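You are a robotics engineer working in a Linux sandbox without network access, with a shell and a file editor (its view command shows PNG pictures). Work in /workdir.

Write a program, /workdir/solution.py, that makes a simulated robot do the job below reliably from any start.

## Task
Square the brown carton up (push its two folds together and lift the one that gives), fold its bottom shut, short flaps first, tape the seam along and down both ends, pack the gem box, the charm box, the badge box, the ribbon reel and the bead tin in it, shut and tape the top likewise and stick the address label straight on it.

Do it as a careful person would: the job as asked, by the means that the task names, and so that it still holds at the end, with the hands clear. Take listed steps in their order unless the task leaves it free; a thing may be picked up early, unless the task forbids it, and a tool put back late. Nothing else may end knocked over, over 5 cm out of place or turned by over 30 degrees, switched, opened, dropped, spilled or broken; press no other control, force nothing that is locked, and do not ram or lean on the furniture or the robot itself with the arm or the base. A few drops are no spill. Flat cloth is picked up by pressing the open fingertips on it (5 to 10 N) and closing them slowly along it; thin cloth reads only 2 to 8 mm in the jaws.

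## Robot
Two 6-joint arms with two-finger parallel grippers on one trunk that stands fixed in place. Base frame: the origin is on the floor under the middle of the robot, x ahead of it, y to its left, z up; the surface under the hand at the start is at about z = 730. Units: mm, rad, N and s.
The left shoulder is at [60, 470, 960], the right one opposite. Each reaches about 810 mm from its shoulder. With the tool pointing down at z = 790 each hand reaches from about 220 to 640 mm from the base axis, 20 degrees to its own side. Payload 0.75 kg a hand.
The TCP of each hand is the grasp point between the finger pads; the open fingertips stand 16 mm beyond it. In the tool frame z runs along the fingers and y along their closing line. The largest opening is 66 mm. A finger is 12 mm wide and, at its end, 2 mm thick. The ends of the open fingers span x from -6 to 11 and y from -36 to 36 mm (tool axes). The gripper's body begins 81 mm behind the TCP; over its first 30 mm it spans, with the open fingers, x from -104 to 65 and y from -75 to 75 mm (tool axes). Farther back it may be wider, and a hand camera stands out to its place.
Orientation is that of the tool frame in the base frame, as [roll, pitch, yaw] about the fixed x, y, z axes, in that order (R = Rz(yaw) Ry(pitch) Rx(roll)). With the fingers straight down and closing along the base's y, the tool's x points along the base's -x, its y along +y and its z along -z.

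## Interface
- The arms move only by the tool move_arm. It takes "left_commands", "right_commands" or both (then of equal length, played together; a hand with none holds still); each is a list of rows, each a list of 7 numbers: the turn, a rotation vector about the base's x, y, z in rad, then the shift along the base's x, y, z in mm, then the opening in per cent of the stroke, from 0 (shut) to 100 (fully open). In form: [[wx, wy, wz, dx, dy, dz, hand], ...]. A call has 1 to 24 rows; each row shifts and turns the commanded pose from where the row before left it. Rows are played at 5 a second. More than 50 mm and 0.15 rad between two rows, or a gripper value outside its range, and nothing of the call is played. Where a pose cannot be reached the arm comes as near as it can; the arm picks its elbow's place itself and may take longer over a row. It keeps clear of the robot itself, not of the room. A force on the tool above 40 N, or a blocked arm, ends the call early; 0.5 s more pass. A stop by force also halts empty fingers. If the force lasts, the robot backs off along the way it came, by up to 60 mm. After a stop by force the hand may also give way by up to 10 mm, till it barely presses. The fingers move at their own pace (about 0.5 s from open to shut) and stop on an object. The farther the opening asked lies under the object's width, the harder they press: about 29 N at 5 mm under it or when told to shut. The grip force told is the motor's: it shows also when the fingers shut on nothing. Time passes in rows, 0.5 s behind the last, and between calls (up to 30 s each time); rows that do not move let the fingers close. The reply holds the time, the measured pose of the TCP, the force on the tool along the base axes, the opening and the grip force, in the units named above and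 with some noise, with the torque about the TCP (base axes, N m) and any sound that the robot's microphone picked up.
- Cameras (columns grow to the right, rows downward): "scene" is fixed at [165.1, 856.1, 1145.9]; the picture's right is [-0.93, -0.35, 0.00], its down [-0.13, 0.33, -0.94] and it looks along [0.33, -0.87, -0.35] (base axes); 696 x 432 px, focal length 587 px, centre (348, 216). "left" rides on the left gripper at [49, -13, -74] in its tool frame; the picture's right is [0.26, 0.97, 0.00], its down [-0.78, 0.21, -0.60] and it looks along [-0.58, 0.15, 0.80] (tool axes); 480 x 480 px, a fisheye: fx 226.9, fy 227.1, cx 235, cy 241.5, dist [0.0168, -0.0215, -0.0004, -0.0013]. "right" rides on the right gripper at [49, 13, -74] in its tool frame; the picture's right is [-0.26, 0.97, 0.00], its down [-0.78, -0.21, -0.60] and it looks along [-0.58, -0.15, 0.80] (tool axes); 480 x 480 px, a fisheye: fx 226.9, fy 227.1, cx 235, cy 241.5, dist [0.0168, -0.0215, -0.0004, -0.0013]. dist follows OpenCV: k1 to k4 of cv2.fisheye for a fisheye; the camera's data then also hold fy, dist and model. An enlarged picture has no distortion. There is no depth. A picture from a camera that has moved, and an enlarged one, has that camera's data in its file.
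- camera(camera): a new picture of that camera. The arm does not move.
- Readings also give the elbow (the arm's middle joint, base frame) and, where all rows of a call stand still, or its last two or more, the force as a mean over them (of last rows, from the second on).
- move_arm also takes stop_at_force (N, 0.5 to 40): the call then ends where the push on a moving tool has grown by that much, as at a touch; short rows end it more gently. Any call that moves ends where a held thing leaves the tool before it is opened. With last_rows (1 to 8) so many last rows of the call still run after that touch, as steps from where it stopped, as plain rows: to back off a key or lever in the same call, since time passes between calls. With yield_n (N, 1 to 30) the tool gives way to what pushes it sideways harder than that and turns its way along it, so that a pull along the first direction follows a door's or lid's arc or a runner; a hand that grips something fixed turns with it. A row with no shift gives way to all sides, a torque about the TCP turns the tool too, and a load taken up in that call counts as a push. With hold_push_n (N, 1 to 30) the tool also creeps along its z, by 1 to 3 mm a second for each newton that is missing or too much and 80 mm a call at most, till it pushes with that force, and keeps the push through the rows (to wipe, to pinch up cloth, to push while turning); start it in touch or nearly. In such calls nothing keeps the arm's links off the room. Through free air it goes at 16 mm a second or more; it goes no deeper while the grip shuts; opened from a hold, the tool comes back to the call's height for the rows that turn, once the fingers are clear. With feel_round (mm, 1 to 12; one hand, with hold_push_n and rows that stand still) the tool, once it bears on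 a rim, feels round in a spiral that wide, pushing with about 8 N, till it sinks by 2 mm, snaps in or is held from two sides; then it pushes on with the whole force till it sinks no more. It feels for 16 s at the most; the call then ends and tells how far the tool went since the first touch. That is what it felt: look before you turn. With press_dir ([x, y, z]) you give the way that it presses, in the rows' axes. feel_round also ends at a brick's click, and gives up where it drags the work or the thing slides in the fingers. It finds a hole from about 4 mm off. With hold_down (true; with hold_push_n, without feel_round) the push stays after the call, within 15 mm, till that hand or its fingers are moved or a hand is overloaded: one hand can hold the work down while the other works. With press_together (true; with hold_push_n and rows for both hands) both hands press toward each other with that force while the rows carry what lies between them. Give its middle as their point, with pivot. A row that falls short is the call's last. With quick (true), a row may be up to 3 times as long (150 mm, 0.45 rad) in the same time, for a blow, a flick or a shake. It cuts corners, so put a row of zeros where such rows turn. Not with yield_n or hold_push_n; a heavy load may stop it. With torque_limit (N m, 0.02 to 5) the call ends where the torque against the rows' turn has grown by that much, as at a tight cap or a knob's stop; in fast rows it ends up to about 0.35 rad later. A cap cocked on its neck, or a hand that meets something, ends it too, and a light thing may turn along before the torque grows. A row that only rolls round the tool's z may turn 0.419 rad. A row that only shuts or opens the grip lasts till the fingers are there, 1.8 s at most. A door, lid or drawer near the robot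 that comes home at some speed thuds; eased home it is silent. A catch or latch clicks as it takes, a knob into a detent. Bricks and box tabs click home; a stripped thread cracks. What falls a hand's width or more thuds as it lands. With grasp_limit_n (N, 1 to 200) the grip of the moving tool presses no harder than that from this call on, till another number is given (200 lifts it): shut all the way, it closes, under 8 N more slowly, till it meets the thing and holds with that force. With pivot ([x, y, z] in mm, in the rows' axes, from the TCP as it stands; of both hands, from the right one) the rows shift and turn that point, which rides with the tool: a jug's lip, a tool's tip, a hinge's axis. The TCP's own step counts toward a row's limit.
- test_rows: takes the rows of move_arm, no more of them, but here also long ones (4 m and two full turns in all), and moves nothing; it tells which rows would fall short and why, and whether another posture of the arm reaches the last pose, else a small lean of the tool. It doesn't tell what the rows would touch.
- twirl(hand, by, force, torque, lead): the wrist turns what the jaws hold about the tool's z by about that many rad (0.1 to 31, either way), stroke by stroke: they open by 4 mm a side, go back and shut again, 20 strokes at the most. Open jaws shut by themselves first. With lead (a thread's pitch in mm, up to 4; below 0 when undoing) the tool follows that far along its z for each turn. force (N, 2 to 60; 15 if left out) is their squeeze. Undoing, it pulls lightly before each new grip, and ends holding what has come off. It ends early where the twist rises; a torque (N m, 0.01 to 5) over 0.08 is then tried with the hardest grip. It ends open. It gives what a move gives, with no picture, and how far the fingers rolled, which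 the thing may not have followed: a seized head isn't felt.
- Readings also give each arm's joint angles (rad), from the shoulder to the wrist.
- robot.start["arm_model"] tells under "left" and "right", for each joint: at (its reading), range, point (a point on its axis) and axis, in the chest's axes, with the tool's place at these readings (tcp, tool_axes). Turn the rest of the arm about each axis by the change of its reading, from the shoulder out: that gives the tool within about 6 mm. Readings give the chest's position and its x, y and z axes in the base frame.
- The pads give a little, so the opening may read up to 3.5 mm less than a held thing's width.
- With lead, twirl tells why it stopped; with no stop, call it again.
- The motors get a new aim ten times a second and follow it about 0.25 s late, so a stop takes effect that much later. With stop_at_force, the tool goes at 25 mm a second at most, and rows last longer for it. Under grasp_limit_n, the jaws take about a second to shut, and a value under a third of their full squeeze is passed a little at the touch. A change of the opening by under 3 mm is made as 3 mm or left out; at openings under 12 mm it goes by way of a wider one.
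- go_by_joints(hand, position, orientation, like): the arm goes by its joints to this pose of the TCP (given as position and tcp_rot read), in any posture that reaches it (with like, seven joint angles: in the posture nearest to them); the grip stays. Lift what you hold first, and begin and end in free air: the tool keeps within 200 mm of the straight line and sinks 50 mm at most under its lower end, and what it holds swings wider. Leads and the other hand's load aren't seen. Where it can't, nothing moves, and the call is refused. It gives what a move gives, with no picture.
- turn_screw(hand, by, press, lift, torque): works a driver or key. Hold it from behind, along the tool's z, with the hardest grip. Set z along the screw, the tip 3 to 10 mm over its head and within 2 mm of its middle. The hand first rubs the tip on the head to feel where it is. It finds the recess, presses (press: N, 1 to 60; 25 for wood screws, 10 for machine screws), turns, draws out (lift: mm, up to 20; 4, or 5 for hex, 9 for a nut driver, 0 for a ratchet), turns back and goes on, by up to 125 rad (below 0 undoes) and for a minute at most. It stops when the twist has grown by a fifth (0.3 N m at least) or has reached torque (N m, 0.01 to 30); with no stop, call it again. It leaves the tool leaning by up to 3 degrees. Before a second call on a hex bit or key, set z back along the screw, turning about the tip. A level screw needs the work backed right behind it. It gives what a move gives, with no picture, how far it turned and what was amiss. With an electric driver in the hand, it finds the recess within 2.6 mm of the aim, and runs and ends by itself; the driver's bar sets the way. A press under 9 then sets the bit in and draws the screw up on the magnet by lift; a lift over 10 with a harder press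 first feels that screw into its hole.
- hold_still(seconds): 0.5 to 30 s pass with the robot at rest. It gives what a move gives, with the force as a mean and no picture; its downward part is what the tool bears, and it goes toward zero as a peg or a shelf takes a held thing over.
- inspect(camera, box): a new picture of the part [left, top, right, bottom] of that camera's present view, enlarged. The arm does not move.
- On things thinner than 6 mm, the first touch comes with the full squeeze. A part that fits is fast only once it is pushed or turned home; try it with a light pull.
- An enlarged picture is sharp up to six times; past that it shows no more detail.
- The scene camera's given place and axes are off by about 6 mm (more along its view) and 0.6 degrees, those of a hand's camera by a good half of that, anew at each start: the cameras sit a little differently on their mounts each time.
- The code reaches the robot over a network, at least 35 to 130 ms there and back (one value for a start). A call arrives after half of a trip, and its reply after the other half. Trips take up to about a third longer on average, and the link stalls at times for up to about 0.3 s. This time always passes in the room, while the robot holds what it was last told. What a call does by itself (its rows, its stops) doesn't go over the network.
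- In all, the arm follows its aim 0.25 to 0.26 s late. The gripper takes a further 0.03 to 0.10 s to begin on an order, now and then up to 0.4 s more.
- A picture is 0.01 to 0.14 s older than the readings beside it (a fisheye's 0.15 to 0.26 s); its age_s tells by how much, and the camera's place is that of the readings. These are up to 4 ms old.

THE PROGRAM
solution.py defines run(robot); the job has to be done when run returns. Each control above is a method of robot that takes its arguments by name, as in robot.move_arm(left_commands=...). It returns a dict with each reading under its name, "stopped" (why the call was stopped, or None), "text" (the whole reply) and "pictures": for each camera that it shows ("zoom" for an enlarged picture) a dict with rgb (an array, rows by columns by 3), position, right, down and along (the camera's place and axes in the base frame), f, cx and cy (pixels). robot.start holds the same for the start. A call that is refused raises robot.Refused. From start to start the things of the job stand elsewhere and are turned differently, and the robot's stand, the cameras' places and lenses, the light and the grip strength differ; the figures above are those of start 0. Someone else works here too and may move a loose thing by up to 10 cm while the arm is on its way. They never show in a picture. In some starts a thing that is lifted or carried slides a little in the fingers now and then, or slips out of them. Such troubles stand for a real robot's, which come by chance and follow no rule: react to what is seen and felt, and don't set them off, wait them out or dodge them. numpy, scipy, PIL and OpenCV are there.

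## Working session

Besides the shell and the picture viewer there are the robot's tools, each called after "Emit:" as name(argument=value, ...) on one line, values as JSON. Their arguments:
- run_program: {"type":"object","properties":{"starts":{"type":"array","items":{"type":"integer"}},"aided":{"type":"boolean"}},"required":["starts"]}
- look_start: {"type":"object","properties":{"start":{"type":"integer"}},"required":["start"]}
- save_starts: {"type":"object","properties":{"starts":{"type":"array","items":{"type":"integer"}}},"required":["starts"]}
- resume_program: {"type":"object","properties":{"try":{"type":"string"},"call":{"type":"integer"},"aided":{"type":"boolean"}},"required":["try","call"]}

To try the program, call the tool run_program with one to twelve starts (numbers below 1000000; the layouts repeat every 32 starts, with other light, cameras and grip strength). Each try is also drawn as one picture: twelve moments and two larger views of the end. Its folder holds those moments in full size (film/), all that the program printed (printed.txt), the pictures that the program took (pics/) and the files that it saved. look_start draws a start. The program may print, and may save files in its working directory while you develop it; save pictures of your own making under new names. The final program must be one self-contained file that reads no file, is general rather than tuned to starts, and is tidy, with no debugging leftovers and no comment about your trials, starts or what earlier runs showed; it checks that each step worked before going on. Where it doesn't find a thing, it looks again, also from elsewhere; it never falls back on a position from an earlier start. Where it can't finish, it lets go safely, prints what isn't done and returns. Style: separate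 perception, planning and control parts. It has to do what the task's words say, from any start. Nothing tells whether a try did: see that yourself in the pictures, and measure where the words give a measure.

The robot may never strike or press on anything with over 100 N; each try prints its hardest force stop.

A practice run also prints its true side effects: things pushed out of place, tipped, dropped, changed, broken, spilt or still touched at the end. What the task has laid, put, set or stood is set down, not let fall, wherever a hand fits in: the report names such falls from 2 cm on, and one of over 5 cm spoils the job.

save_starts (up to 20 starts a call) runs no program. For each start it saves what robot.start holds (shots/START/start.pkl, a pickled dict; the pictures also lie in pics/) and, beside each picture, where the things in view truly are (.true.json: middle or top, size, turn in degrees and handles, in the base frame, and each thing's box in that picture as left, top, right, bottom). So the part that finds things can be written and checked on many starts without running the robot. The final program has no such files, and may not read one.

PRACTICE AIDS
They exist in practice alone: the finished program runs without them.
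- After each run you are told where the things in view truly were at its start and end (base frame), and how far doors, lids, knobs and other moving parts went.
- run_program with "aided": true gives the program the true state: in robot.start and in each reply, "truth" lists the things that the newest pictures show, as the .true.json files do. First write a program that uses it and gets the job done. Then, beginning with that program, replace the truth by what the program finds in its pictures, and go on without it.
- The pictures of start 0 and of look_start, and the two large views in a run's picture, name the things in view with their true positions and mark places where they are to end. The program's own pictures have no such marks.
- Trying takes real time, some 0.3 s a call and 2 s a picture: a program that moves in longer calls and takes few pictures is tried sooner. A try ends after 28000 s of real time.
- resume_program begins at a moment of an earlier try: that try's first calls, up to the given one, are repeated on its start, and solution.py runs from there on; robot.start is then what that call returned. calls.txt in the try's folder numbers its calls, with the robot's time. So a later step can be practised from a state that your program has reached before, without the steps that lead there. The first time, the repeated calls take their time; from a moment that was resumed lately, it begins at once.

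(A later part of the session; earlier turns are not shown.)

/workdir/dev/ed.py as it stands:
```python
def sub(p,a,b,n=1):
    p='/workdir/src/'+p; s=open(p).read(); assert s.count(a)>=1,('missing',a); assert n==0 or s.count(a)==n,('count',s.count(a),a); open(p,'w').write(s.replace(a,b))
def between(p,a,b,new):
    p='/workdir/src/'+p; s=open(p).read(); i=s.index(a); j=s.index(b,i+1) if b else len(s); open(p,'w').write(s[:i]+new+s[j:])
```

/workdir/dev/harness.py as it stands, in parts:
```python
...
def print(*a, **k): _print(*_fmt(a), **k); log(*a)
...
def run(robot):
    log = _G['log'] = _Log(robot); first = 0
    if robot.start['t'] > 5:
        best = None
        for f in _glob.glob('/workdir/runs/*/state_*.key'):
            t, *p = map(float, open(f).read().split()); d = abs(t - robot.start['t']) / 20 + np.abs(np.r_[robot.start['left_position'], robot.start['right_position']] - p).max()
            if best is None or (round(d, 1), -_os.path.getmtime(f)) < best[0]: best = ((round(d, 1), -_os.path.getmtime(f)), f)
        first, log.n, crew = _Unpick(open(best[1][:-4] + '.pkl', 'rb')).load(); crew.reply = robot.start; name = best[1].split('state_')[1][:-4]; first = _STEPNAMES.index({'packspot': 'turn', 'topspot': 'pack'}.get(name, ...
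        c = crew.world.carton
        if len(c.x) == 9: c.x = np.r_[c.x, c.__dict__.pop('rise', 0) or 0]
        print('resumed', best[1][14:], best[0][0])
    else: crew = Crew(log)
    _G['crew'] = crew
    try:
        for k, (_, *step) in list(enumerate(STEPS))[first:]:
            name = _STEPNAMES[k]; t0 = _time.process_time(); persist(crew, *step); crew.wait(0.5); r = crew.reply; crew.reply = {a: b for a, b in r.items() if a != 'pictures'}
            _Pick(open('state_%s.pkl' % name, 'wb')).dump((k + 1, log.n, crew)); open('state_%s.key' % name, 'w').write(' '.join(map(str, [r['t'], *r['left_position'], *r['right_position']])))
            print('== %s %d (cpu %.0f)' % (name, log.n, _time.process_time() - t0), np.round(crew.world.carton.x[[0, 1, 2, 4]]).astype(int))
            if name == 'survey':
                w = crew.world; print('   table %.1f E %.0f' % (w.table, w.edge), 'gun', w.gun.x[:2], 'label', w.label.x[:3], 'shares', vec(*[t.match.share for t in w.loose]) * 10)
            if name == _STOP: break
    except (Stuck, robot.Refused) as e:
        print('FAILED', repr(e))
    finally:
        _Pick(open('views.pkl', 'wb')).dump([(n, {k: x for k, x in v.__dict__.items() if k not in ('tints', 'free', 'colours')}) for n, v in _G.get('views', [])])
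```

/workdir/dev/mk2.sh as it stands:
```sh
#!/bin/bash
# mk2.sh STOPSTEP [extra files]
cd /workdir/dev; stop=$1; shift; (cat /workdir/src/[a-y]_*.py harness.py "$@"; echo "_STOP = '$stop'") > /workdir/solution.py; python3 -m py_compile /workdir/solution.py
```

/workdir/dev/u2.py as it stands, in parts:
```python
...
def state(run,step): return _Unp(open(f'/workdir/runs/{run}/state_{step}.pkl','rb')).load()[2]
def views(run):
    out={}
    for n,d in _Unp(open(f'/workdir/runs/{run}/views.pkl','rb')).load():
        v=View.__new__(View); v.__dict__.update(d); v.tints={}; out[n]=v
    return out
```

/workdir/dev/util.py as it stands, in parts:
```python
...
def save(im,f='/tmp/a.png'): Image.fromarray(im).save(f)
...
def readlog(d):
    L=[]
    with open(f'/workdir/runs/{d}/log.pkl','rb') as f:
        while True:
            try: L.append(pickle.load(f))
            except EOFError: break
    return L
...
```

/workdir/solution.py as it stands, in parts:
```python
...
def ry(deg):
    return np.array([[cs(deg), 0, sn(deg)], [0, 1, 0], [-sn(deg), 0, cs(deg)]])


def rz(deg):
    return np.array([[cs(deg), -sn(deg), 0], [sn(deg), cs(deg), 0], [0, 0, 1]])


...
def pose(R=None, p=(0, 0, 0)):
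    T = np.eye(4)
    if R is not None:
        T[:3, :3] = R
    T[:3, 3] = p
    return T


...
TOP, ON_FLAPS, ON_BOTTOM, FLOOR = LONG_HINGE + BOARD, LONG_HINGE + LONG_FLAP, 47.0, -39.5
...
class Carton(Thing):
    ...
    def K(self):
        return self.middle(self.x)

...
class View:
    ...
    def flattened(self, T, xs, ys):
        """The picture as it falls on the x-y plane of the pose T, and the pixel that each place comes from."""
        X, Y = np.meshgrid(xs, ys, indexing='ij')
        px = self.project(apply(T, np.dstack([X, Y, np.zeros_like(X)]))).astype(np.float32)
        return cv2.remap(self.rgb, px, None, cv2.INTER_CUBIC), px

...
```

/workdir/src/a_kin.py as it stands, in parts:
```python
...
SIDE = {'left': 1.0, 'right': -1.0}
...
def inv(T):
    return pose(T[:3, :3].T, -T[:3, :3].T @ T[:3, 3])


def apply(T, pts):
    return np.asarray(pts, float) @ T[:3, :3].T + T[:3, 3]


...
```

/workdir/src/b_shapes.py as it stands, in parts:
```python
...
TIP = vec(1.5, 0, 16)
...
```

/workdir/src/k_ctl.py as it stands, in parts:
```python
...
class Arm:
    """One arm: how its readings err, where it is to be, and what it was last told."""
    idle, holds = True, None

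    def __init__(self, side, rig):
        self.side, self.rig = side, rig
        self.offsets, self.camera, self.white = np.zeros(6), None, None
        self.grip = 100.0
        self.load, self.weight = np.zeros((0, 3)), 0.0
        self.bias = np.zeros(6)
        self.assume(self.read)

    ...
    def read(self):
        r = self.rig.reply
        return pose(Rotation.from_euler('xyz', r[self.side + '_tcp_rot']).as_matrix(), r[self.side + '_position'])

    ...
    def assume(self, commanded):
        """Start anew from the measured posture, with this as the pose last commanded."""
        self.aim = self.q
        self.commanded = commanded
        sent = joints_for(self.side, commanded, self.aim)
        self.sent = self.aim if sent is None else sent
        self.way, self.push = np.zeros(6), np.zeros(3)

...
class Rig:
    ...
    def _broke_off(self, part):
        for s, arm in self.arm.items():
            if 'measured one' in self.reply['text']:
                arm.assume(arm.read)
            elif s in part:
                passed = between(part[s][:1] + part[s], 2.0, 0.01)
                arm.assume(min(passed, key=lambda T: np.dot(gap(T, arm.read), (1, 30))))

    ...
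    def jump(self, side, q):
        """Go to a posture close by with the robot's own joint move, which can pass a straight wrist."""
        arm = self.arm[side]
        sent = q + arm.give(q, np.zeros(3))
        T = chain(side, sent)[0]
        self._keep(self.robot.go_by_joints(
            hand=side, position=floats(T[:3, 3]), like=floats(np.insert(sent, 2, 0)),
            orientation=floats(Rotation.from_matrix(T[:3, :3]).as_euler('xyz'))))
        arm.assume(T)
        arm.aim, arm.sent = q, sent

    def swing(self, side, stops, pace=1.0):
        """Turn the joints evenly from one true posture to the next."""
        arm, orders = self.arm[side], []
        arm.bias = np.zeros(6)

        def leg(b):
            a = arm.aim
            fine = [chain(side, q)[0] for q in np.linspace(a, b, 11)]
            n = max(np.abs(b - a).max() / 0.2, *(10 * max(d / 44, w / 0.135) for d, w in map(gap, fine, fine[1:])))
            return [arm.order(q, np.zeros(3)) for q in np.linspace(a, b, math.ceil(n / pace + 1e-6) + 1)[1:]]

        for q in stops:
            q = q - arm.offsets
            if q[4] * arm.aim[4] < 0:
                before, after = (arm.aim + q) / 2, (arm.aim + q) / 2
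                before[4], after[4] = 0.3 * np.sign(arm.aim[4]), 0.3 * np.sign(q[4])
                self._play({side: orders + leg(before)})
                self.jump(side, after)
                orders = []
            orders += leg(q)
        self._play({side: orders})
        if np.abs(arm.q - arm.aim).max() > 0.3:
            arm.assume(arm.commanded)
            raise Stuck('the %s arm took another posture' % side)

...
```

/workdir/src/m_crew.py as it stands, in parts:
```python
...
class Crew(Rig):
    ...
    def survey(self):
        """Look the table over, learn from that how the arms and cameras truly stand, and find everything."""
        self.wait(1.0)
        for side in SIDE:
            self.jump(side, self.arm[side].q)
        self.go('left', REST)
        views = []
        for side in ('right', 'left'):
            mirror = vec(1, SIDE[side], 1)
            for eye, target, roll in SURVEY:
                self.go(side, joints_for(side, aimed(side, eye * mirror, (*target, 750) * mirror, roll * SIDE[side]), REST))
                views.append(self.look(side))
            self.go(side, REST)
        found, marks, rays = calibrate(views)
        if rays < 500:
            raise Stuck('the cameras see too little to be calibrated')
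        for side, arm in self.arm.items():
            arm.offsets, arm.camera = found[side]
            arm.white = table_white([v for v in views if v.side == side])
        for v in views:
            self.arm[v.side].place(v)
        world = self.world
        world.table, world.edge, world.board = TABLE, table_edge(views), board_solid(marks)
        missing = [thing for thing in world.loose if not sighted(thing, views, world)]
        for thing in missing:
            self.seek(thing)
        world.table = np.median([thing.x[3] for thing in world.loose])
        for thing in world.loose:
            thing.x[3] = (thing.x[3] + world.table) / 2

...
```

```bash
cd /workdir/dev; python3 - <<'E'
from u2 import *
L = readlog('085_start1')
for n,name,kw,d in L:
    if (559<=n<=572 or n in (630,631,632)) and name!='camera': print(n,name,len(kw.get('right_commands',[])), np.round(np.delete(d['right_joint angles'],2),2), d['right_position'], [l for l in d['text'].split('\n') if not l.startswith(('left','right','chest','t:'))][:2], kw.get('like'))
for run in ('084_start1','085_start1'):
  print(run)
  for n,name,kw,d in readlog(run):
    if name!='camera' and ((run[2]=='4' and 536<=n<=550) or (run[2]=='5' and 540<=n<=555)): print(n,name,len(kw.get('right_commands',[])),len(kw.get('left_commands',[])), d['right_position'], d['right_force'], d['left_position'], d['left_force'])
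E
```

```text
559 move_arm 7 [ 0.38  0.19  1.81  0.76  0.97 -0.74] [427.9, -201.4, 963.5] [] None
560 hold_still 0 [ 0.38  0.19  1.81  0.77  0.97 -0.75] [427.8, -200.3, 964.4] [] None
562 move_arm 6 [ 0.36  0.24  1.57  0.05  1.06 -0.02] [501.0, -294.6, 971.2] [] None
563 hold_still 0 [ 0.36  0.25  1.57  0.05  1.06 -0.02] [501.3, -295.1, 971.5] [] None
565 move_arm 23 [ 0.55  0.15  2.27 -1.18  0.32 -1.5 ] [438.6, -306.4, 864.6] [] None
566 move_arm 3 [ 0.55  0.15  2.28 -1.18  0.32 -1.5 ] [438.1, -306.7, 864.3] [] None
567 move_arm 11 [ 0.08 -0.44  1.97 -0.95  0.51 -1.67] [467.3, -515.4, 1219.1] [] None
568 move_arm 19 [ 0.35  0.25  1.56  0.04  1.06 -0.02] [504.8, -298.8, 970.5] [] None
569 hold_still 0 [ 0.35  0.25  1.56  0.04  1.06 -0.02] [504.8, -298.4, 970.6] [] None
571 move_arm 23 [ 0.55  0.15  2.28 -1.19  0.32 -1.48] [437.1, -307.0, 864.1] [] None
572 move_arm 3 [ 0.55  0.14  2.28 -1.2   0.32 -1.48] [436.9, -306.9, 864.3] [] None
630 move_arm 23 [ 0.55  0.18  2.32 -1.49  0.32 -1.18] [434.9, -311.1, 849.9] [] None
631 move_arm 8 [ 0.54  0.51  2.3  -2.26  0.43 -0.37] [438.6, -317.1, 752.7] [] None
632 hold_still 0 [ 0.54  0.51  2.3  -2.26  0.43 -0.37] [438.9, -317.0, 752.6] [] None
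084_start1
536 move_arm 4 4 [356.8, -76.0, 883.1] [-7.8, -9.1, 4.8] [363.7, 24.5, 842.8] [-2.1, 14.4, 4.5]
537 move_arm 4 4 [364.7, -65.4, 865.6] [-6.0, -6.3, 7.9] [364.4, 24.3, 842.5] [0.2, 4.5, 1.9]
538 move_arm 4 4 [367.0, -62.7, 848.1] [3.4, 4.3, 7.7] [364.5, 24.7, 842.1] [-3.1, 6.1, 2.9]
539 move_arm 1 0 [366.2, -63.7, 846.5] [6.7, 8.2, 12.5] [364.3, 24.5, 841.8] [-2.5, 4.4, 2.5]
540 move_arm 0 5 [366.1, -63.9, 846.4] [7.5, 8.2, 12.9] [340.3, 110.7, 896.0] [3.4, -8.1, -4.4]
541 move_arm 0 4 [366.0, -64.0, 846.4] [5.5, 7.6, 13.1] [422.3, 50.8, 893.4] [-6.4, 7.1, 0.6]
542 move_arm 7 7 [365.9, -64.2, 846.4] [3.9, 1.8, 14.6] [396.4, 12.1, 892.1] [1.3, 10.9, 4.2]
543 move_arm 4 4 [365.9, -64.2, 846.3] [4.1, 4.2, 15.9] [387.5, -2.8, 881.8] [-2.4, 15.5, 6.4]
544 move_arm 4 4 [365.7, -64.3, 846.4] [1.2, 0.1, 13.0] [378.8, -16.1, 864.8] [-3.0, 9.6, 6.1]
545 move_arm 4 4 [365.7, -64.4, 846.3] [3.4, 1.6, 12.5] [376.4, -20.2, 847.8] [-5.3, 11.6, 10.5]
546 move_arm 8 0 [412.1, -96.9, 847.8] [-8.6, -1.8, 6.2] [377.2, -21.4, 846.3] [-1.6, 5.1, 5.4]
547 move_arm 0 1 [413.6, -98.0, 847.5] [-9.2, -2.7, 6.9] [377.1, -20.5, 854.8] [0.6, -1.2, -3.1]
548 move_arm 0 5 [414.0, -98.2, 847.4] [-7.6, -2.6, 6.4] [357.2, -31.4, 856.1] [-2.3, 9.0, 5.3]
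549 move_arm 0 3 [415.1, -99.2, 847.1] [-7.7, -2.0, 5.0] [355.6, -32.6, 846.3] [1.4, -0.3, 13.5]
550 move_arm 3 0 [398.4, -134.5, 948.7] [7.4, 5.2, -1.9] [355.5, -32.6, 846.3] [0.9, 0.3, 14.4]
085_start1
540 move_arm 4 4 [346.9, -88.5, 911.4] [-8.3, -9.4, 2.6] [367.5, 19.0, 853.1] [2.5, 11.1, 1.6]
541 move_arm 4 4 [359.7, -71.4, 900.1] [-5.8, -7.4, 6.4] [367.3, 18.8, 853.1] [3.7, 5.3, 2.6]
542 move_arm 4 4 [367.1, -61.4, 880.4] [-4.1, -4.0, 7.2] [366.7, 18.0, 852.8] [0.6, 3.6, 3.1]
543 move_arm 4 4 [366.6, -62.1, 860.8] [0.4, 2.3, 8.7] [366.6, 19.4, 852.1] [-2.2, 6.1, -0.1]
544 move_arm 1 0 [362.4, -66.5, 850.5] [3.4, 3.4, 7.9] [366.6, 19.4, 852.1] [-1.6, 6.1, 0.7]
545 move_arm 0 5 [361.8, -67.2, 849.7] [3.8, 2.7, 8.6] [342.8, 103.0, 908.6] [3.5, -7.7, -5.0]
546 move_arm 0 4 [361.6, -67.5, 849.2] [3.4, 3.2, 6.9] [424.7, 42.2, 904.7] [-5.0, 7.9, 1.5]
547 move_arm 7 7 [361.1, -68.4, 846.7] [-0.4, 0.0, 9.3] [399.0, 5.3, 903.6] [-0.4, 13.4, 3.0]
548 move_arm 4 4 [361.3, -68.3, 846.6] [1.2, 0.6, 9.5] [388.4, -9.4, 894.2] [0.0, 12.8, 5.8]
549 move_arm 4 4 [361.4, -68.3, 846.5] [2.1, 3.6, 10.1] [378.3, -23.7, 876.6] [-1.5, 9.6, 8.3]
550 move_arm 4 4 [361.5, -68.4, 846.5] [0.8, 0.0, 7.6] [380.2, -26.4, 858.2] [-0.6, 6.7, 6.5]
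551 move_arm 8 0 [417.5, -99.6, 857.6] [-9.7, -4.2, 4.9] [378.3, -27.8, 856.4] [0.8, 2.5, 6.7]
552 move_arm 0 1 [419.3, -100.5, 857.8] [-9.0, -4.1, 5.1] [378.2, -26.7, 866.6] [2.6, -1.4, -1.8]
553 move_arm 0 5 [419.8, -100.8, 858.0] [-8.2, -3.8, 4.4] [362.0, -34.4, 867.3] [-1.5, 9.8, 5.2]
554 move_arm 0 3 [424.0, -104.7, 856.1] [-4.8, -3.8, 3.2] [356.5, -36.8, 852.3] [1.6, -1.6, 11.3]
555 move_arm 3 0 [403.1, -133.8, 959.6] [7.5, 7.3, -0.9] [356.5, -36.8, 852.0] [1.5, -1.9, 10.7]
```

```bash
cd /workdir/dev; python3 - <<'E'
from ed import *
sub('k_ctl.py', '''    """One arm: how its readings err, where it is to be, and what it was last told."""
    idle, holds = True, None
''', '''    """One arm: how its readings err, where it is to be, and what it was last told (exactly so if `in_step`)."""
    idle, holds, in_step = True, None, False
''')
sub('k_ctl.py', '''        for s, arm in self.arm.items():
            if 'measured one' in self.reply['text']:
''', '''        for s, arm in self.arm.items():
            arm.in_step = False
            if 'measured one' in self.reply['text']:
''')
sub('k_ctl.py', '''        arm.aim, arm.sent = q, sent
''', '''        arm.aim, arm.sent, arm.in_step = q, sent, True
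''')
sub('k_ctl.py', '''        arm, orders = self.arm[side], []
        arm.bias = np.zeros(6)
''', '''        arm, orders = self.arm[side], []
        arm.bias = np.zeros(6)
        if not arm.in_step:
            with contextlib.suppress(self.robot.Refused):
                self.jump(side, arm.aim)
''')
sub('k_ctl.py', '''        if np.abs(arm.q - arm.aim).max() > 0.3:
            arm.assume(arm.commanded)
''', '''        if np.abs(arm.q - arm.aim).max() > 0.8:
            arm.assume(arm.commanded)
''')
sub('m_crew.py', '''        for side in SIDE:
            self.jump(side, self.arm[side].q)
''', '')
s=open('harness.py').read()
s=s.replace("        if len(c.x) == 9: c.x = np.r_[c.x, c.__dict__.pop('rise', 0) or 0]\n","        if len(c.x) == 9: c.x = np.r_[c.x, c.__dict__.pop('rise', 0) or 0]; crew.world.gun.home = None\n")
open('harness.py','w').write(s)
E
./mk2.sh label
```

```text
(no output)
```

Emit:
resume_program(try="083_start1", call=511, aided=true)

```text
start 1: the program ran to its end; ended at 1445 s after 381 calls; force stops 1, the hardest at 45 N; side effects: none; picture: runs/086_start1/film.png
truly, at the start (base frame, mm): brown carton middle [460.0, 80.0, 732.0], turned -90.0 degrees; gem box middle [380.0, 421.0, 744.0], turned -55.0 degrees; brown carton inside top [420.0, 80.0, 808.0], turned -90.0 degrees; charm box middle [486.0, 463.0, 745.0], turned 130.0 degrees; badge box middle [359.0, 238.0, 742.0], turned -20.0 degrees; ribbon reel middle [455.0, 284.0, 744.0], turned 162.0 degrees; bead tin middle [622.0, 427.0, 743.0], turned 68.0 degrees; address label middle [515.0, -440.0, 805.0], turned -90.0 degrees; brown carton back bottom flap middle [376.0, -70.0, 741.0], turned to 0.0 degrees (shut 90.0, open 0.0); brown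 carton back wall middle [460.0, -70.0, 741.0], turned to 178.0 degrees (shut 90.0, open 0.0); brown carton front bottom flap middle [376.0, 80.0, 732.0], turned to 0.0 degrees (shut 90.0, open 0.0); brown carton left bottom flap middle [380.0, 115.0, 738.0], turned to 0.0 degrees (shut 90.0, open 0.0); brown carton left wall middle [460.0, 115.0, 738.0], turned to 2.0 degrees (shut 90.0, open 0.0); brown carton back top flap middle [544.0, -70.0, 741.0], turned to 0.0 degrees (shut 90.0, open 0.0); brown carton front top flap middle [544.0, 80.0, 732.0], turned to 0.0 degrees (shut 90.0, open 0.0); brown carton left top flap middle [540.0, 115.0, 738.0], turned to 0.0 degrees (shut 90.0, open 0.0)
truly, at the end (base frame, mm): brown carton inside top [516.0, -319.0, 874.0], turned 129.0 degrees; brown carton back wall middle [482.0, -331.0, 953.0], turned to 87.7 degrees (shut 90.0, open 0.0); brown carton back top flap middle [449.0, -367.0, 919.0], turned to 89.9 degrees (shut 90.0, open 0.0); brown carton left top flap middle [498.0, -427.0, 899.0], turned to 89.8 degrees (shut 90.0, open 0.0); brown carton left wall middle [555.0, -431.0, 903.0], turned to 92.3 degrees (shut 90.0, open 0.0); brown carton back bottom flap middle [522.0, -312.0, 913.0], turned to 89.8 degrees (shut 90.0, open 0.0); brown carton front top flap middle [452.0, -379.0, 843.0], turned to 90.1 degrees (shut 90.0, open 0.0); brown carton front bottom flap middle [524.0, -324.0, 836.0], turned to 89.9 degrees (shut 90.0, open 0.0); brown carton right wall middle [419.0, -260.0, 853.0], turned to 92.3 degrees (shut 90.0, open 0.0); label feeder middle [541.0, -440.0, 767.0], turned -90.0 degrees; red tape gun middle [504.0, -277.0, 759.0], turned -6.0 degrees
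truly, parts that move: brown carton back bottom flap turns from 90 (shut) to 0 (open) degrees: 0 at the start, 0 to 90 on the way, 89.8 at the end; brown carton back wall turns from 90 (shut) to 0 (open) degrees: 178 at the start, 87.7 to 178 on the way, 87.7 at the end; brown carton front bottom flap turns from 90 (shut) to 0 (open) degrees: 0 at the start, 0 to 90 on the way, 89.9 at the end; brown carton left bottom flap turns from 90 (shut) to 0 (open) degrees: 0 at the start, 0 to 89.8 on the way, 89.7 at the end; brown carton left wall turns from 90 (shut) to 0 (open) degrees: 2 at the start, 2 to 92.3 on the way, 92.3 at the end; brown carton back top flap turns from 90 (shut) to 0 (open) degrees: 0 at the start, 0 to 90.3 on the way, 89.9 at the end; brown carton front top flap turns from 90 (shut) to 0 (open) degrees: 0 at the start, 0 to 90.3 on the way, 90.1 at the end; brown carton left top flap turns from 90 (shut) to 0 (open) degrees: 0 at the start, 0 to 153.2 on the way, 89.8 at the end
resumed 083_start1/state_topspot.key 0.5
   pinch [18.7, 19.0]
   near [ 3 -4] [ 2 -2] [0 1] [-1  2] [ 1.5 -0.7  2.1]
   gun 0.83 [-1.6 -0.8  0.8]
   [590] STOP left hand out of reach, approached as far as the arm can: row 4 (row 4: the arm can't take that pose from this posture; short by 1 <persist:1779 shut_carton:2032 tape_seam:2001>
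a move ended early; backing off
     at [590] shut_carton:2032 tape_seam:2001 move:1508
   near [-1 -1] [ 0 -4] [ 5 -9] [2 1] [3.2 1.8 1.6]
   gun 0.8 [-3.4 -0.9  1.5]
== tape2 694 (cpu 5) [445 -77 153  88]
label -30.0 25.0 36 19.06
the left hand cannot reach its place; backing off
     at [734] stick_label:2152 move:1500
   [752] NOT SEEN address label
   [761] NOT SEEN address label
   [770] NOT SEEN address label
   [779] NOT SEEN address label
the address label cannot be made out; backing off
     at [782] stick_label:2121 find:1686
   [798] NOT SEEN address label
   [801] NOT SEEN address label
   [804] NOT SEEN address label
   [807] NOT SEEN address label
   [810] NOT SEEN address label
   [819] NOT SEEN address label
label -20.0 35.0 36 -2.24
   [833] STOP stopped in row 2 (right hand): the force on the tool passed its limit at 45 N (the readings are from after the stop) <persist:1779 stick_label:2129 settle:1524>
a move ended early; backing off
     at [833] stick_label:2129 settle:1524
   [843] heard: thud <persist:1779 stick_label:2120 go:1604>
   [846] NOT SEEN carton
   [849] NOT SEEN carton
   [852] NOT SEEN carton
   [855] NOT SEEN carton
   [858] NOT SEEN carton
   [861] NOT SEEN carton
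   [864] NOT SEEN carton
   [867] NOT SEEN carton
   [870] NOT SEEN carton
   [873] NOT SEEN carton
   [876] NOT SEEN carton
   [879] NOT SEEN carton
   [882] NOT SEEN carton
   [885] NOT SEEN carton
   [888] NOT SEEN carton
the carton is nowhere to be seen; backing off
     at [888] stick_label:2120 find_carton:1692 find:1682 seek:1674
FAILED Stuck('the carton is nowhere to be seen')
```

```bash
cd /workdir/dev; sed -n '1,200p' ../runs/086_start1/log.txt | cut -c1-200 | grep -v "NOT SEEN" | head -70; cat > vs.py <<'E'
from u2 import *
V=views(sys.argv[1]); ns=[int(a) for a in sys.argv[3:]] or list(V)
print(list(V))
ims=[]
for n in ns:
    k=min(V,key=lambda m:abs(m-n)); im=V[k].rgb.copy(); cv2.putText(im,str(k),(5,20),0,0.7,(255,255,0),2); ims.append(im)
save(tile(ims,int(sys.argv[2])))
E
python3 vs.py 086_start1 4 583 681 686 689 693 700 704 712 721 728 | tail -1
```

```text
[511] resumed 083_start1/state_topspot.key 0.5
[519] carton [420 -56 145 730  86  -1  -1   2   4  47] 0.85 err [ 0.7 -3.2 -0.1] 0.3 | BBF=90 BTF=0 BW=88 FTF=1 LBF=90 LTF=0 LW=92 RTF=-0 RW=92
[527]    pinch [18.7, 19.0]
[528]  [373.0, -118.0, 777.0] 146.0 90 BBF=90 BTF=0 BW=88 LBF=90 LTF=153 LW=92 RTF=155 RW=92
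[536] carton [418 -59 146 729  87  85  85   1   2  47] 0.68 err [ 1.1 -4.  -0.7] 0.1 | BBF=90 BTF=0 BW=88 FTF=1 LBF=90 LTF=86 LW=92 RTF=86 RW=92
[545]    near [ 3 -4] [ 2 -2] [0 1] [-1  2] [ 1.5 -0.7  2.1]
[555] hold [3.5 1.4 2. ]
[562] carton [432 -71 150 729  88  90  90  90  91  47] 0.74 err [ 0.5 -2.9 -1.1] -0.7 | BBF=90 BTF=90 BW=88 FTF=90 LBF=90 LTF=90 LW=92 RTF=90 RW=92
[565] tape gun [ 504 -287    2  726] 0.96 err [ 1.6 -4. ] 0.0
[569] tape gun [ 502 -286    2  725] 0.84 err [-0.3 -2.9] -0.3
[574] gun width 21.9
[578]    gun 0.83 [-1.6 -0.8  0.8]
[582]    [582] heard: rip <persist:1779 shut_carton:2032 tape_seam:1992>
[582] far [-108.7    1.   -24.1]
[583]    [583] heard: rip, snap, rip, rip <persist:1779 shut_carton:2032 tape_seam:1994>
[585]    [585] heard: rip, rip <persist:1779 shut_carton:2032 tape_seam:1996>
[588]    [588] heard: rip, rip, rip, rip <persist:1779 shut_carton:2032 tape_seam:1999>
[589]    [589] heard: rip, rip, rip, rip <persist:1779 shut_carton:2032 tape_seam:1999>
[589] top [95.9  4.  57.4]
[590]    [590] STOP left hand out of reach, approached as far as the arm can: row 4 (row 4: the arm can't take that pose from this posture; short by 1 <persist:1779 shut_carton:2032 tape_seam:2001>
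[590] a move ended early; backing off
[590]      at [590] shut_carton:2032 tape_seam:2001 move:1508
[593]    [593] heard: snap <persist:1783>
[607] carton [431 -72 151 730  87  90  90  85  90  47] 0.63 err [ 0.3 -4.  -0.5] 0.2 | BBF=90 BTF=90 BW=88 FBF=90 FTF=90 LBF=90 LTF=90 LW=92 RTF=90 RW=92
[616]    near [-1 -1] [ 0 -4] [ 5 -9] [2 1] [3.2 1.8 1.6]
[626] hold [-1.5  1.   1.7]
[637] carton [444 -75 152 729  88  90  90  87  89  47] 0.62 err [-0.  -3.1 -1.2] -0.8 | BBF=90 BTF=90 BW=88 FBF=90 FTF=90 LBF=90 LTF=90 LW=92 RTF=90 RW=92
[640] tape gun [ 507 -290    1  726] 0.97 err [ 0.9 -3.6] -0.6
[644] tape gun [ 505 -289    1  726] 0.84 err [-1.3 -3.1] -0.8
[649] gun width 21.9
[653]    gun 0.8 [-3.4 -0.9  1.5]
[659]    [659] heard: rip <persist:1779 shut_carton:2032 tape_seam:1992>
[659] far [-110.6   -1.8  -23.6]
[660]    [660] heard: rip, snap, rip, rip <persist:1779 shut_carton:2032 tape_seam:1994>
[662]    [662] heard: rip <persist:1779 shut_carton:2032 tape_seam:1996>
[665]    [665] heard: rip, rip, rip, rip, rip <persist:1779 shut_carton:2032 tape_seam:1999>
[666]    [666] heard: rip, rip <persist:1779 shut_carton:2032 tape_seam:1999>
[666] top [94.7  6.4 56.8]
[669]    [669] heard: rip <persist:1779 shut_carton:2032 tape_seam:2003>
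[671]    [671] heard: rip <persist:1779 shut_carton:2032 tape_seam:2004>
[672]    [672] heard: snap, rip <persist:1779 shut_carton:2032 tape_seam:2005>
[672] near [109.1   5.9 -21.4]
[674]    [674] heard: snap <persist:1779 shut_carton:2032 tape_seam:2008>
[687] carton [445 -77 153 729  88  90  90  84  89  47] 0.61 err [ 0.2 -4.6 -0.5] -0.2 | BBF=90 BTF=90 BW=88 FBF=90 FTF=90 LBF=90 LTF=90 LW=92 RTF=90 RW=92
[694] == tape2 694 (cpu 5) [445 -77 153  88]
[700] address label [ 514 -444    0  727] 0.91 err [-1.2 -4.4] -0.3
[700] label -30.0 25.0 36 19.06
[734] the left hand cannot reach its place; backing off
[734]      at [734] stick_label:2152 move:1500
[746] carton [444 -71 151 729  88  90  90  82  89  47] 0.64 err [ 0.3 -4.4 -0.8] 0.1 | BBF=90 BTF=90 BW=88 FBF=90 FTF=90 LBF=90 LTF=90 LW=92 RTF=90 RW=92
[755] address label [ 703 -584    0  729] 0.48 err [ 281.5 -475.2] 23.5
[764] address label [ 703 -584   -1  729] 0.47 err [ 281.5 -475.1] 23.5
[773] address label [ 703 -584    0  729] 0.47 err [ 281.5 -475.4] 23.7
[782] address label [ 703 -585   -1  729] 0.48 err [ 281.5 -475.6] 23.4
[782] the address label cannot be made out; backing off
[782]      at [782] stick_label:2121 find:1686
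[792] carton [444 -71 151 729  88  90  90  81  87  47] 0.53 err [ 0.3 -5.  -0.7] 0.3 | BBF=90 BTF=90 BW=88 FBF=90 FTF=90 LBF=90 LTF=90 LW=92 RTF=90 RW=92
[813] address label [ 426 -100  -24  729] 0.78 err [4.4 8.9] 0.5
[822] address label [ 439 -106  -23  729] 0.57 err [16.5  2.7] 0.5
[829] address label [ 426 -104  -24  732] 0.47 err [3.7 4.7] 0.2
[829] label -20.0 35.0 36 -2.24
[833]    [833] STOP stopped in row 2 (right hand): the force on the tool passed its limit at 45 N (the readings are from after the stop) <persist:1779 stick_label:2129 settle:1524>
[833] a move ended early; backing off
[833]      at [833] stick_label:2129 settle:1524
[843]    [843] heard: thud <persist:1779 stick_label:2120 go:1604>
[888] the carton is nowhere to be seen; backing off
[888]      at [888] stick_label:2120 find_carton:1692 find:1682 seek:1674
[892] FAILED Stuck('the carton is nowhere to be seen')
[515, 519, 533, 536, 559, 562, 565, 569, 578, 604, 607, 632, 637, 640, 644, 653, 684, 687, 690, 693, 697, 700, 708, 717, 725, 743, 746, 749, 752, 755, 758, 761, 764, 767, 770, 773, 776, 779, 782, 789, 792, 795, 798, 801, 804, 807, 810, 813, 816, 819, 822, 826, 829, 842, 846, 849, 852, 855, 858, 861, 864, 867, 870, 873, 876, 879, 882, 885, 888]
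```

View /tmp/a.png

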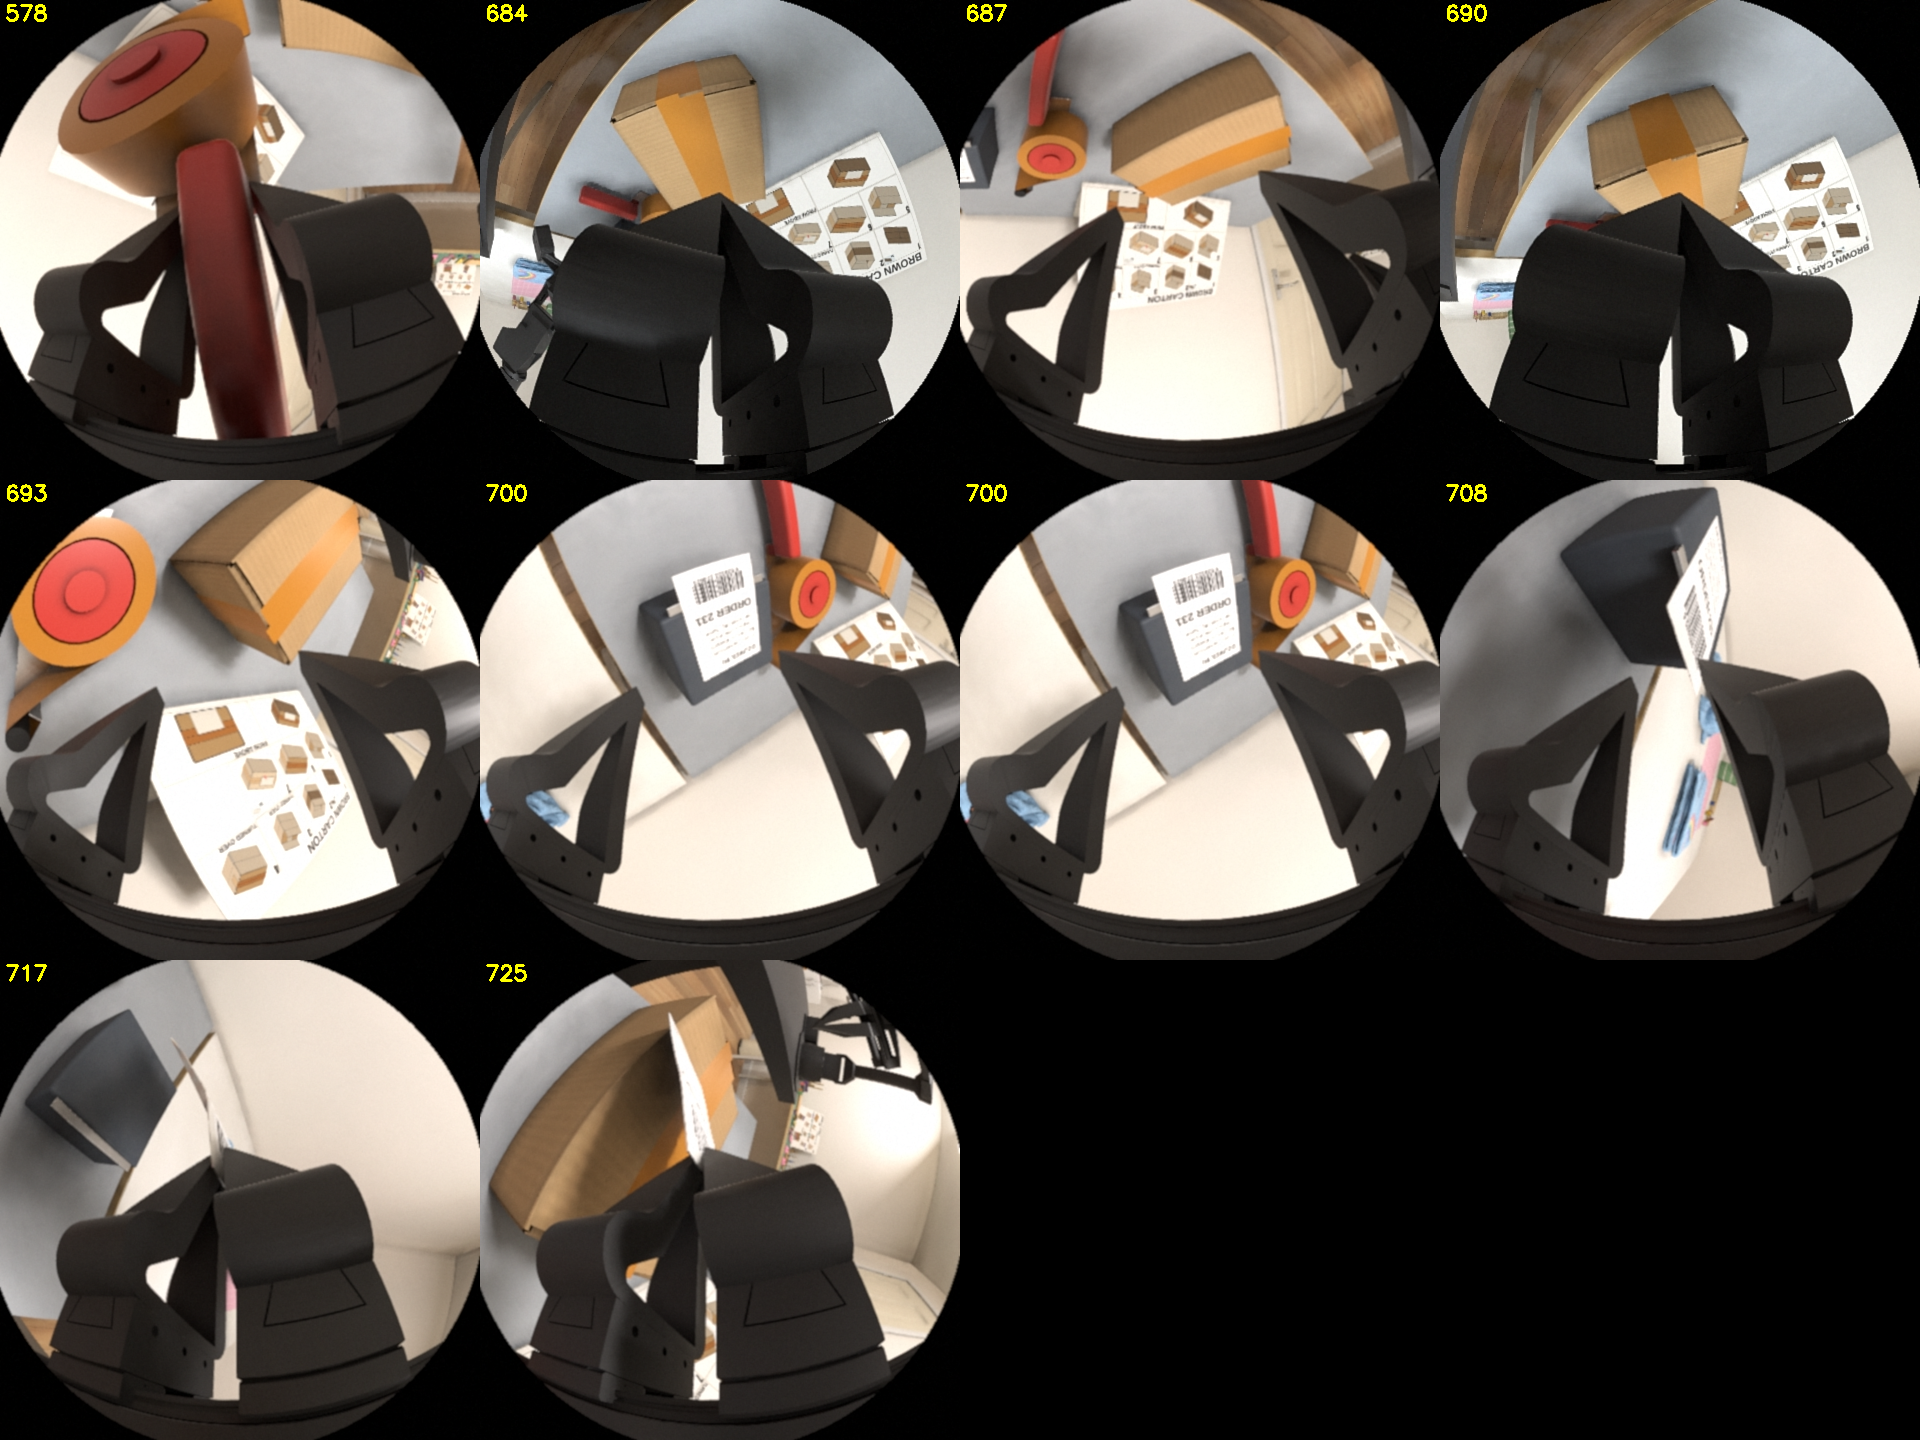

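```bash
cd /workdir/dev; sed -n 2150,2153p ../runs/086_start1/solution.py 2>/dev/null || sed -n 2150,2153p ../solution.py; python3 - <<'E'
from u2 import *
for n,name,kw,d in readlog('086_start1'):
    if n==590: print(d['text'][-700:], d['left_joint angles'])
V=views('086_start1'); c=state('086_start1','tape2'); K=c.world.carton.K
ims=[]
def flat(v,T,a,b,s=2.5):
    im=v.flattened(T,np.arange(*a,1/s),np.arange(*b,1/s))[0]; return cv2.resize(im,(500,400)) 
ims.append(flat(V[690],K@pose(ry(90),(113.5,0,0)),(-80,80),(-100,100)))
ims.append(flat(V[693],K@pose(ry(90),(-113.5,0,0)),(-80,80),(-100,100)))
for n in (687,743,746,813):
    ims.append(flat(V[n],K@pose(rz(90),(0,0,TOP)),(-120,120),(-150,150)))
save(tile(ims,3))
E
```

```text
    crew.move(right=place @ shift(-60, 0, 80) @ inv(place) @ lay)
    for x in (0, -35):
        crew.move([above(crew.arm['left'].goal, 15), dab(x, 0, 15)], step=10)
        crew.move(dab(x, 0, -1), push={'left': (0, 0, -6)}, step=5)
oint angles: [0.913, 0.283, 0.0, 1.983, -0.339, 0.11, 0.223]
left_elbow: [145.9, 358.9, 1230.8]
left hand out of reach, approached as far as the arm can: row 4 (row 4: the arm can't take that pose from this posture; short by 11.0 mm and 0.087 rad)
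right_position: [278.3, 20.5, 1003.5]
right_tcp_rot: [-2.464, 0.56, -1.704]
right_force: [-0.6, -7.7, 2.3]
right_torque: [-0.27, -0.28, 0.11]
right_width: 21.9
right_finger_force: 25.0
right_joint angles: [1.377, 0.309, 0.0, 1.576, -0.887, 0.887, 0.595]
right_elbow: [87.9, -325.1, 1228.0]
left joints allow a turn about the tool's z of: [3.491, -2.967]
chest position: [-0.1, 0.0, 959.8]
chest axes: [[1.0, 0.0, 0.0], [0.0, 1.0, 0.0], [0.0, 0.0, 1.0]] [0.913, 0.283, 0.0, 1.983, -0.339, 0.11, 0.223]
```

View /tmp/a.png

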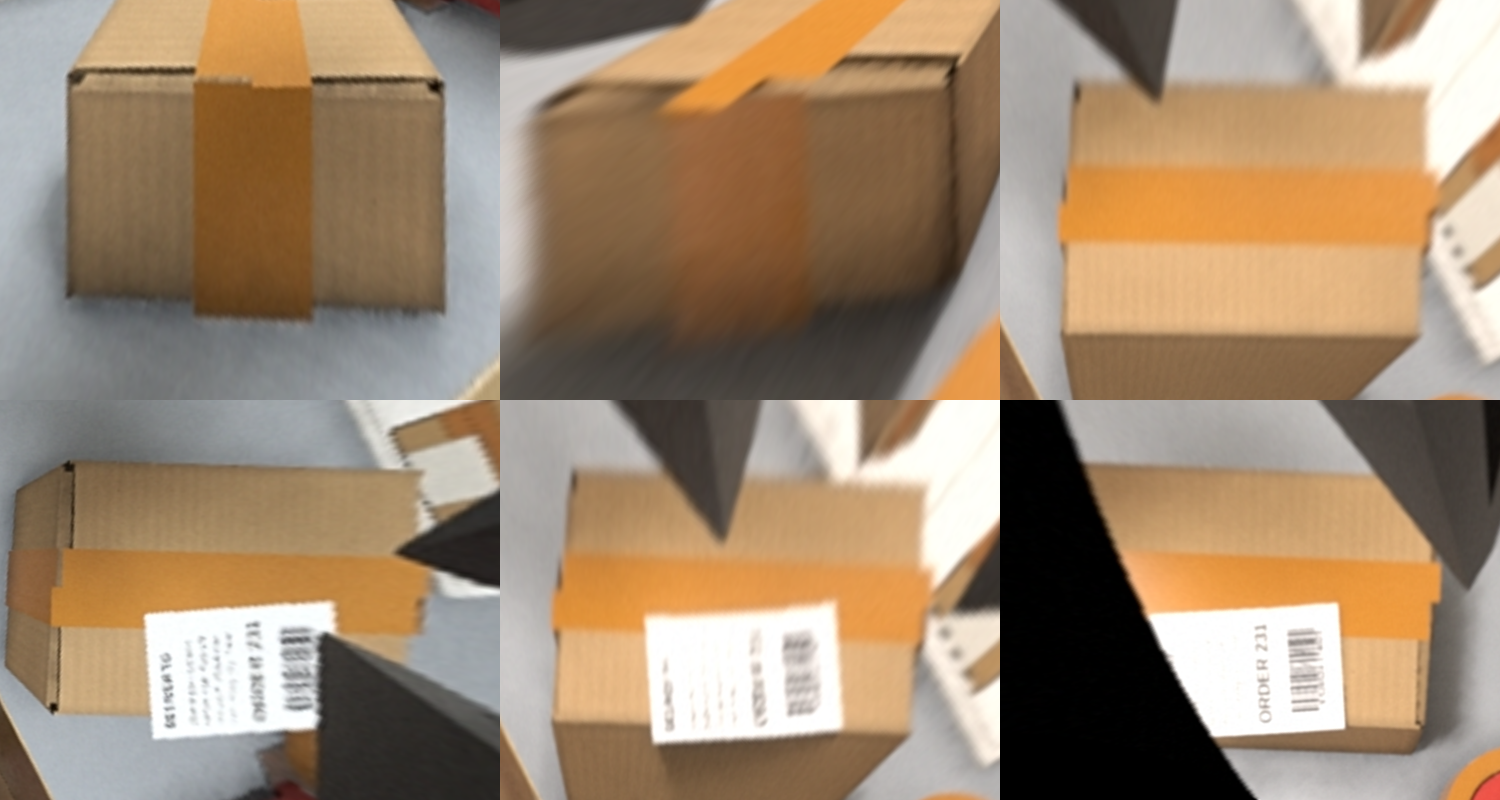

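```bash
cd /workdir/dev; python3 - <<'E'
from u2 import *
V=views('086_start1'); c=state('086_start1','tape2'); K=c.world.carton.K
B=c.world.board.T
best=None
ims=[]
for n in (693,690,687,855,858,861):
    v=V[n]; T=B@pose(np.column_stack([(0,0,-1),(0,-1,0),(-1,0,0)]))
    ims.append(cv2.resize(v.flattened(T,np.arange(-320,10,0.7),np.arange(-260,240,0.7))[0],(714,472)))
save(tile(ims[:1]+ims[3:],2))
arm=c.arm
for n,name,kw,d in readlog('086_start1'):
    if 720<=n<=734 and name!='camera':
        out=[]
        for s in SIDE:
            c.reply=d; out.append(apply(inv(K)@arm[s].at,TIP))
        print(n,name,[k[0] for k in kw],*np.round(out,1),d['right_width'],d['left_force'],d['right_force'])
E
```

```text
720 move_arm ['r'] [194.9   5.1 123.7] [-40.   48.1  98.1] 0.3 [0.4, 0.5, 1.0] [2.0, 1.1, 3.6]
721 move_arm ['r'] [194.9   5.3 123.5] [-40.8  45.8  98. ] 0.3 [-0.5, 0.4, 1.5] [-5.8, -1.4, 1.0]
722 move_arm ['r'] [194.9   5.3 123.5] [-39.4  48.   98.9] 0.3 [-0.2, 0.7, 1.9] [10.1, 3.6, -5.3]
723 move_arm ['r'] [194.9   5.3 123.5] [-40.6  45.9 100.8] 0.3 [0.3, 0.9, 1.3] [0.3, -1.1, -4.7]
724 hold_still ['s'] [195.    5.3 123.4] [-40.6  45.7 101.1] 0.3 [0.2, 0.3, 0.9] [0.9, -0.6, -5.2]
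726 move_arm ['r'] [195.    5.3 123.4] [-39.6  44.5  59.6] 0.3 [-0.1, 0.9, 0.5] [-2.9, -2.3, 2.7]
727 move_arm ['l'] [ 37.7  28.9 106.1] [-39.6  44.4  59.4] 0.3 [-7.6, 13.4, -0.4] [-2.1, -1.7, 4.0]
728 move_arm ['l'] [37.6 30.4 62.4] [-39.5  44.3  59.2] 0.3 [0.3, -1.6, 2.6] [-1.7, -1.6, 3.5]
729 move_arm ['l'] [37.9 30.5 49.6] [-40.5  44.7  58.3] 0.3 [-5.8, 8.5, 12.8] [-2.5, -1.5, 2.5]
730 move_arm ['r'] [37.6 30.4 49.5] [-38.2  43.4  60.3] 25.7 [-6.1, 11.7, 11.4] [-3.2, -2.5, 3.5]
731 move_arm ['r'] [37.6 30.5 49.5] [-68.3  45.   62.7] 26.4 [-6.0, 10.6, 11.6] [-14.4, -2.7, 3.5]
732 move_arm ['r'] [37.6 30.5 49.5] [-99.7  46.8 128.8] 26.4 [-5.3, 9.6, 11.9] [0.5, 0.3, -5.0]
733 move_arm ['l'] [ 4.6 32.3 62.6] [-99.9  46.7 130.5] 26.4 [-10.5, 16.7, -0.3] [7.8, 1.9, -5.4]
734 move_arm ['l'] [ 3.7 31.8 49.3] [-100.    46.7  130.9] 26.4 [4.2, -6.4, 11.9] [4.2, 0.5, -4.3]
```

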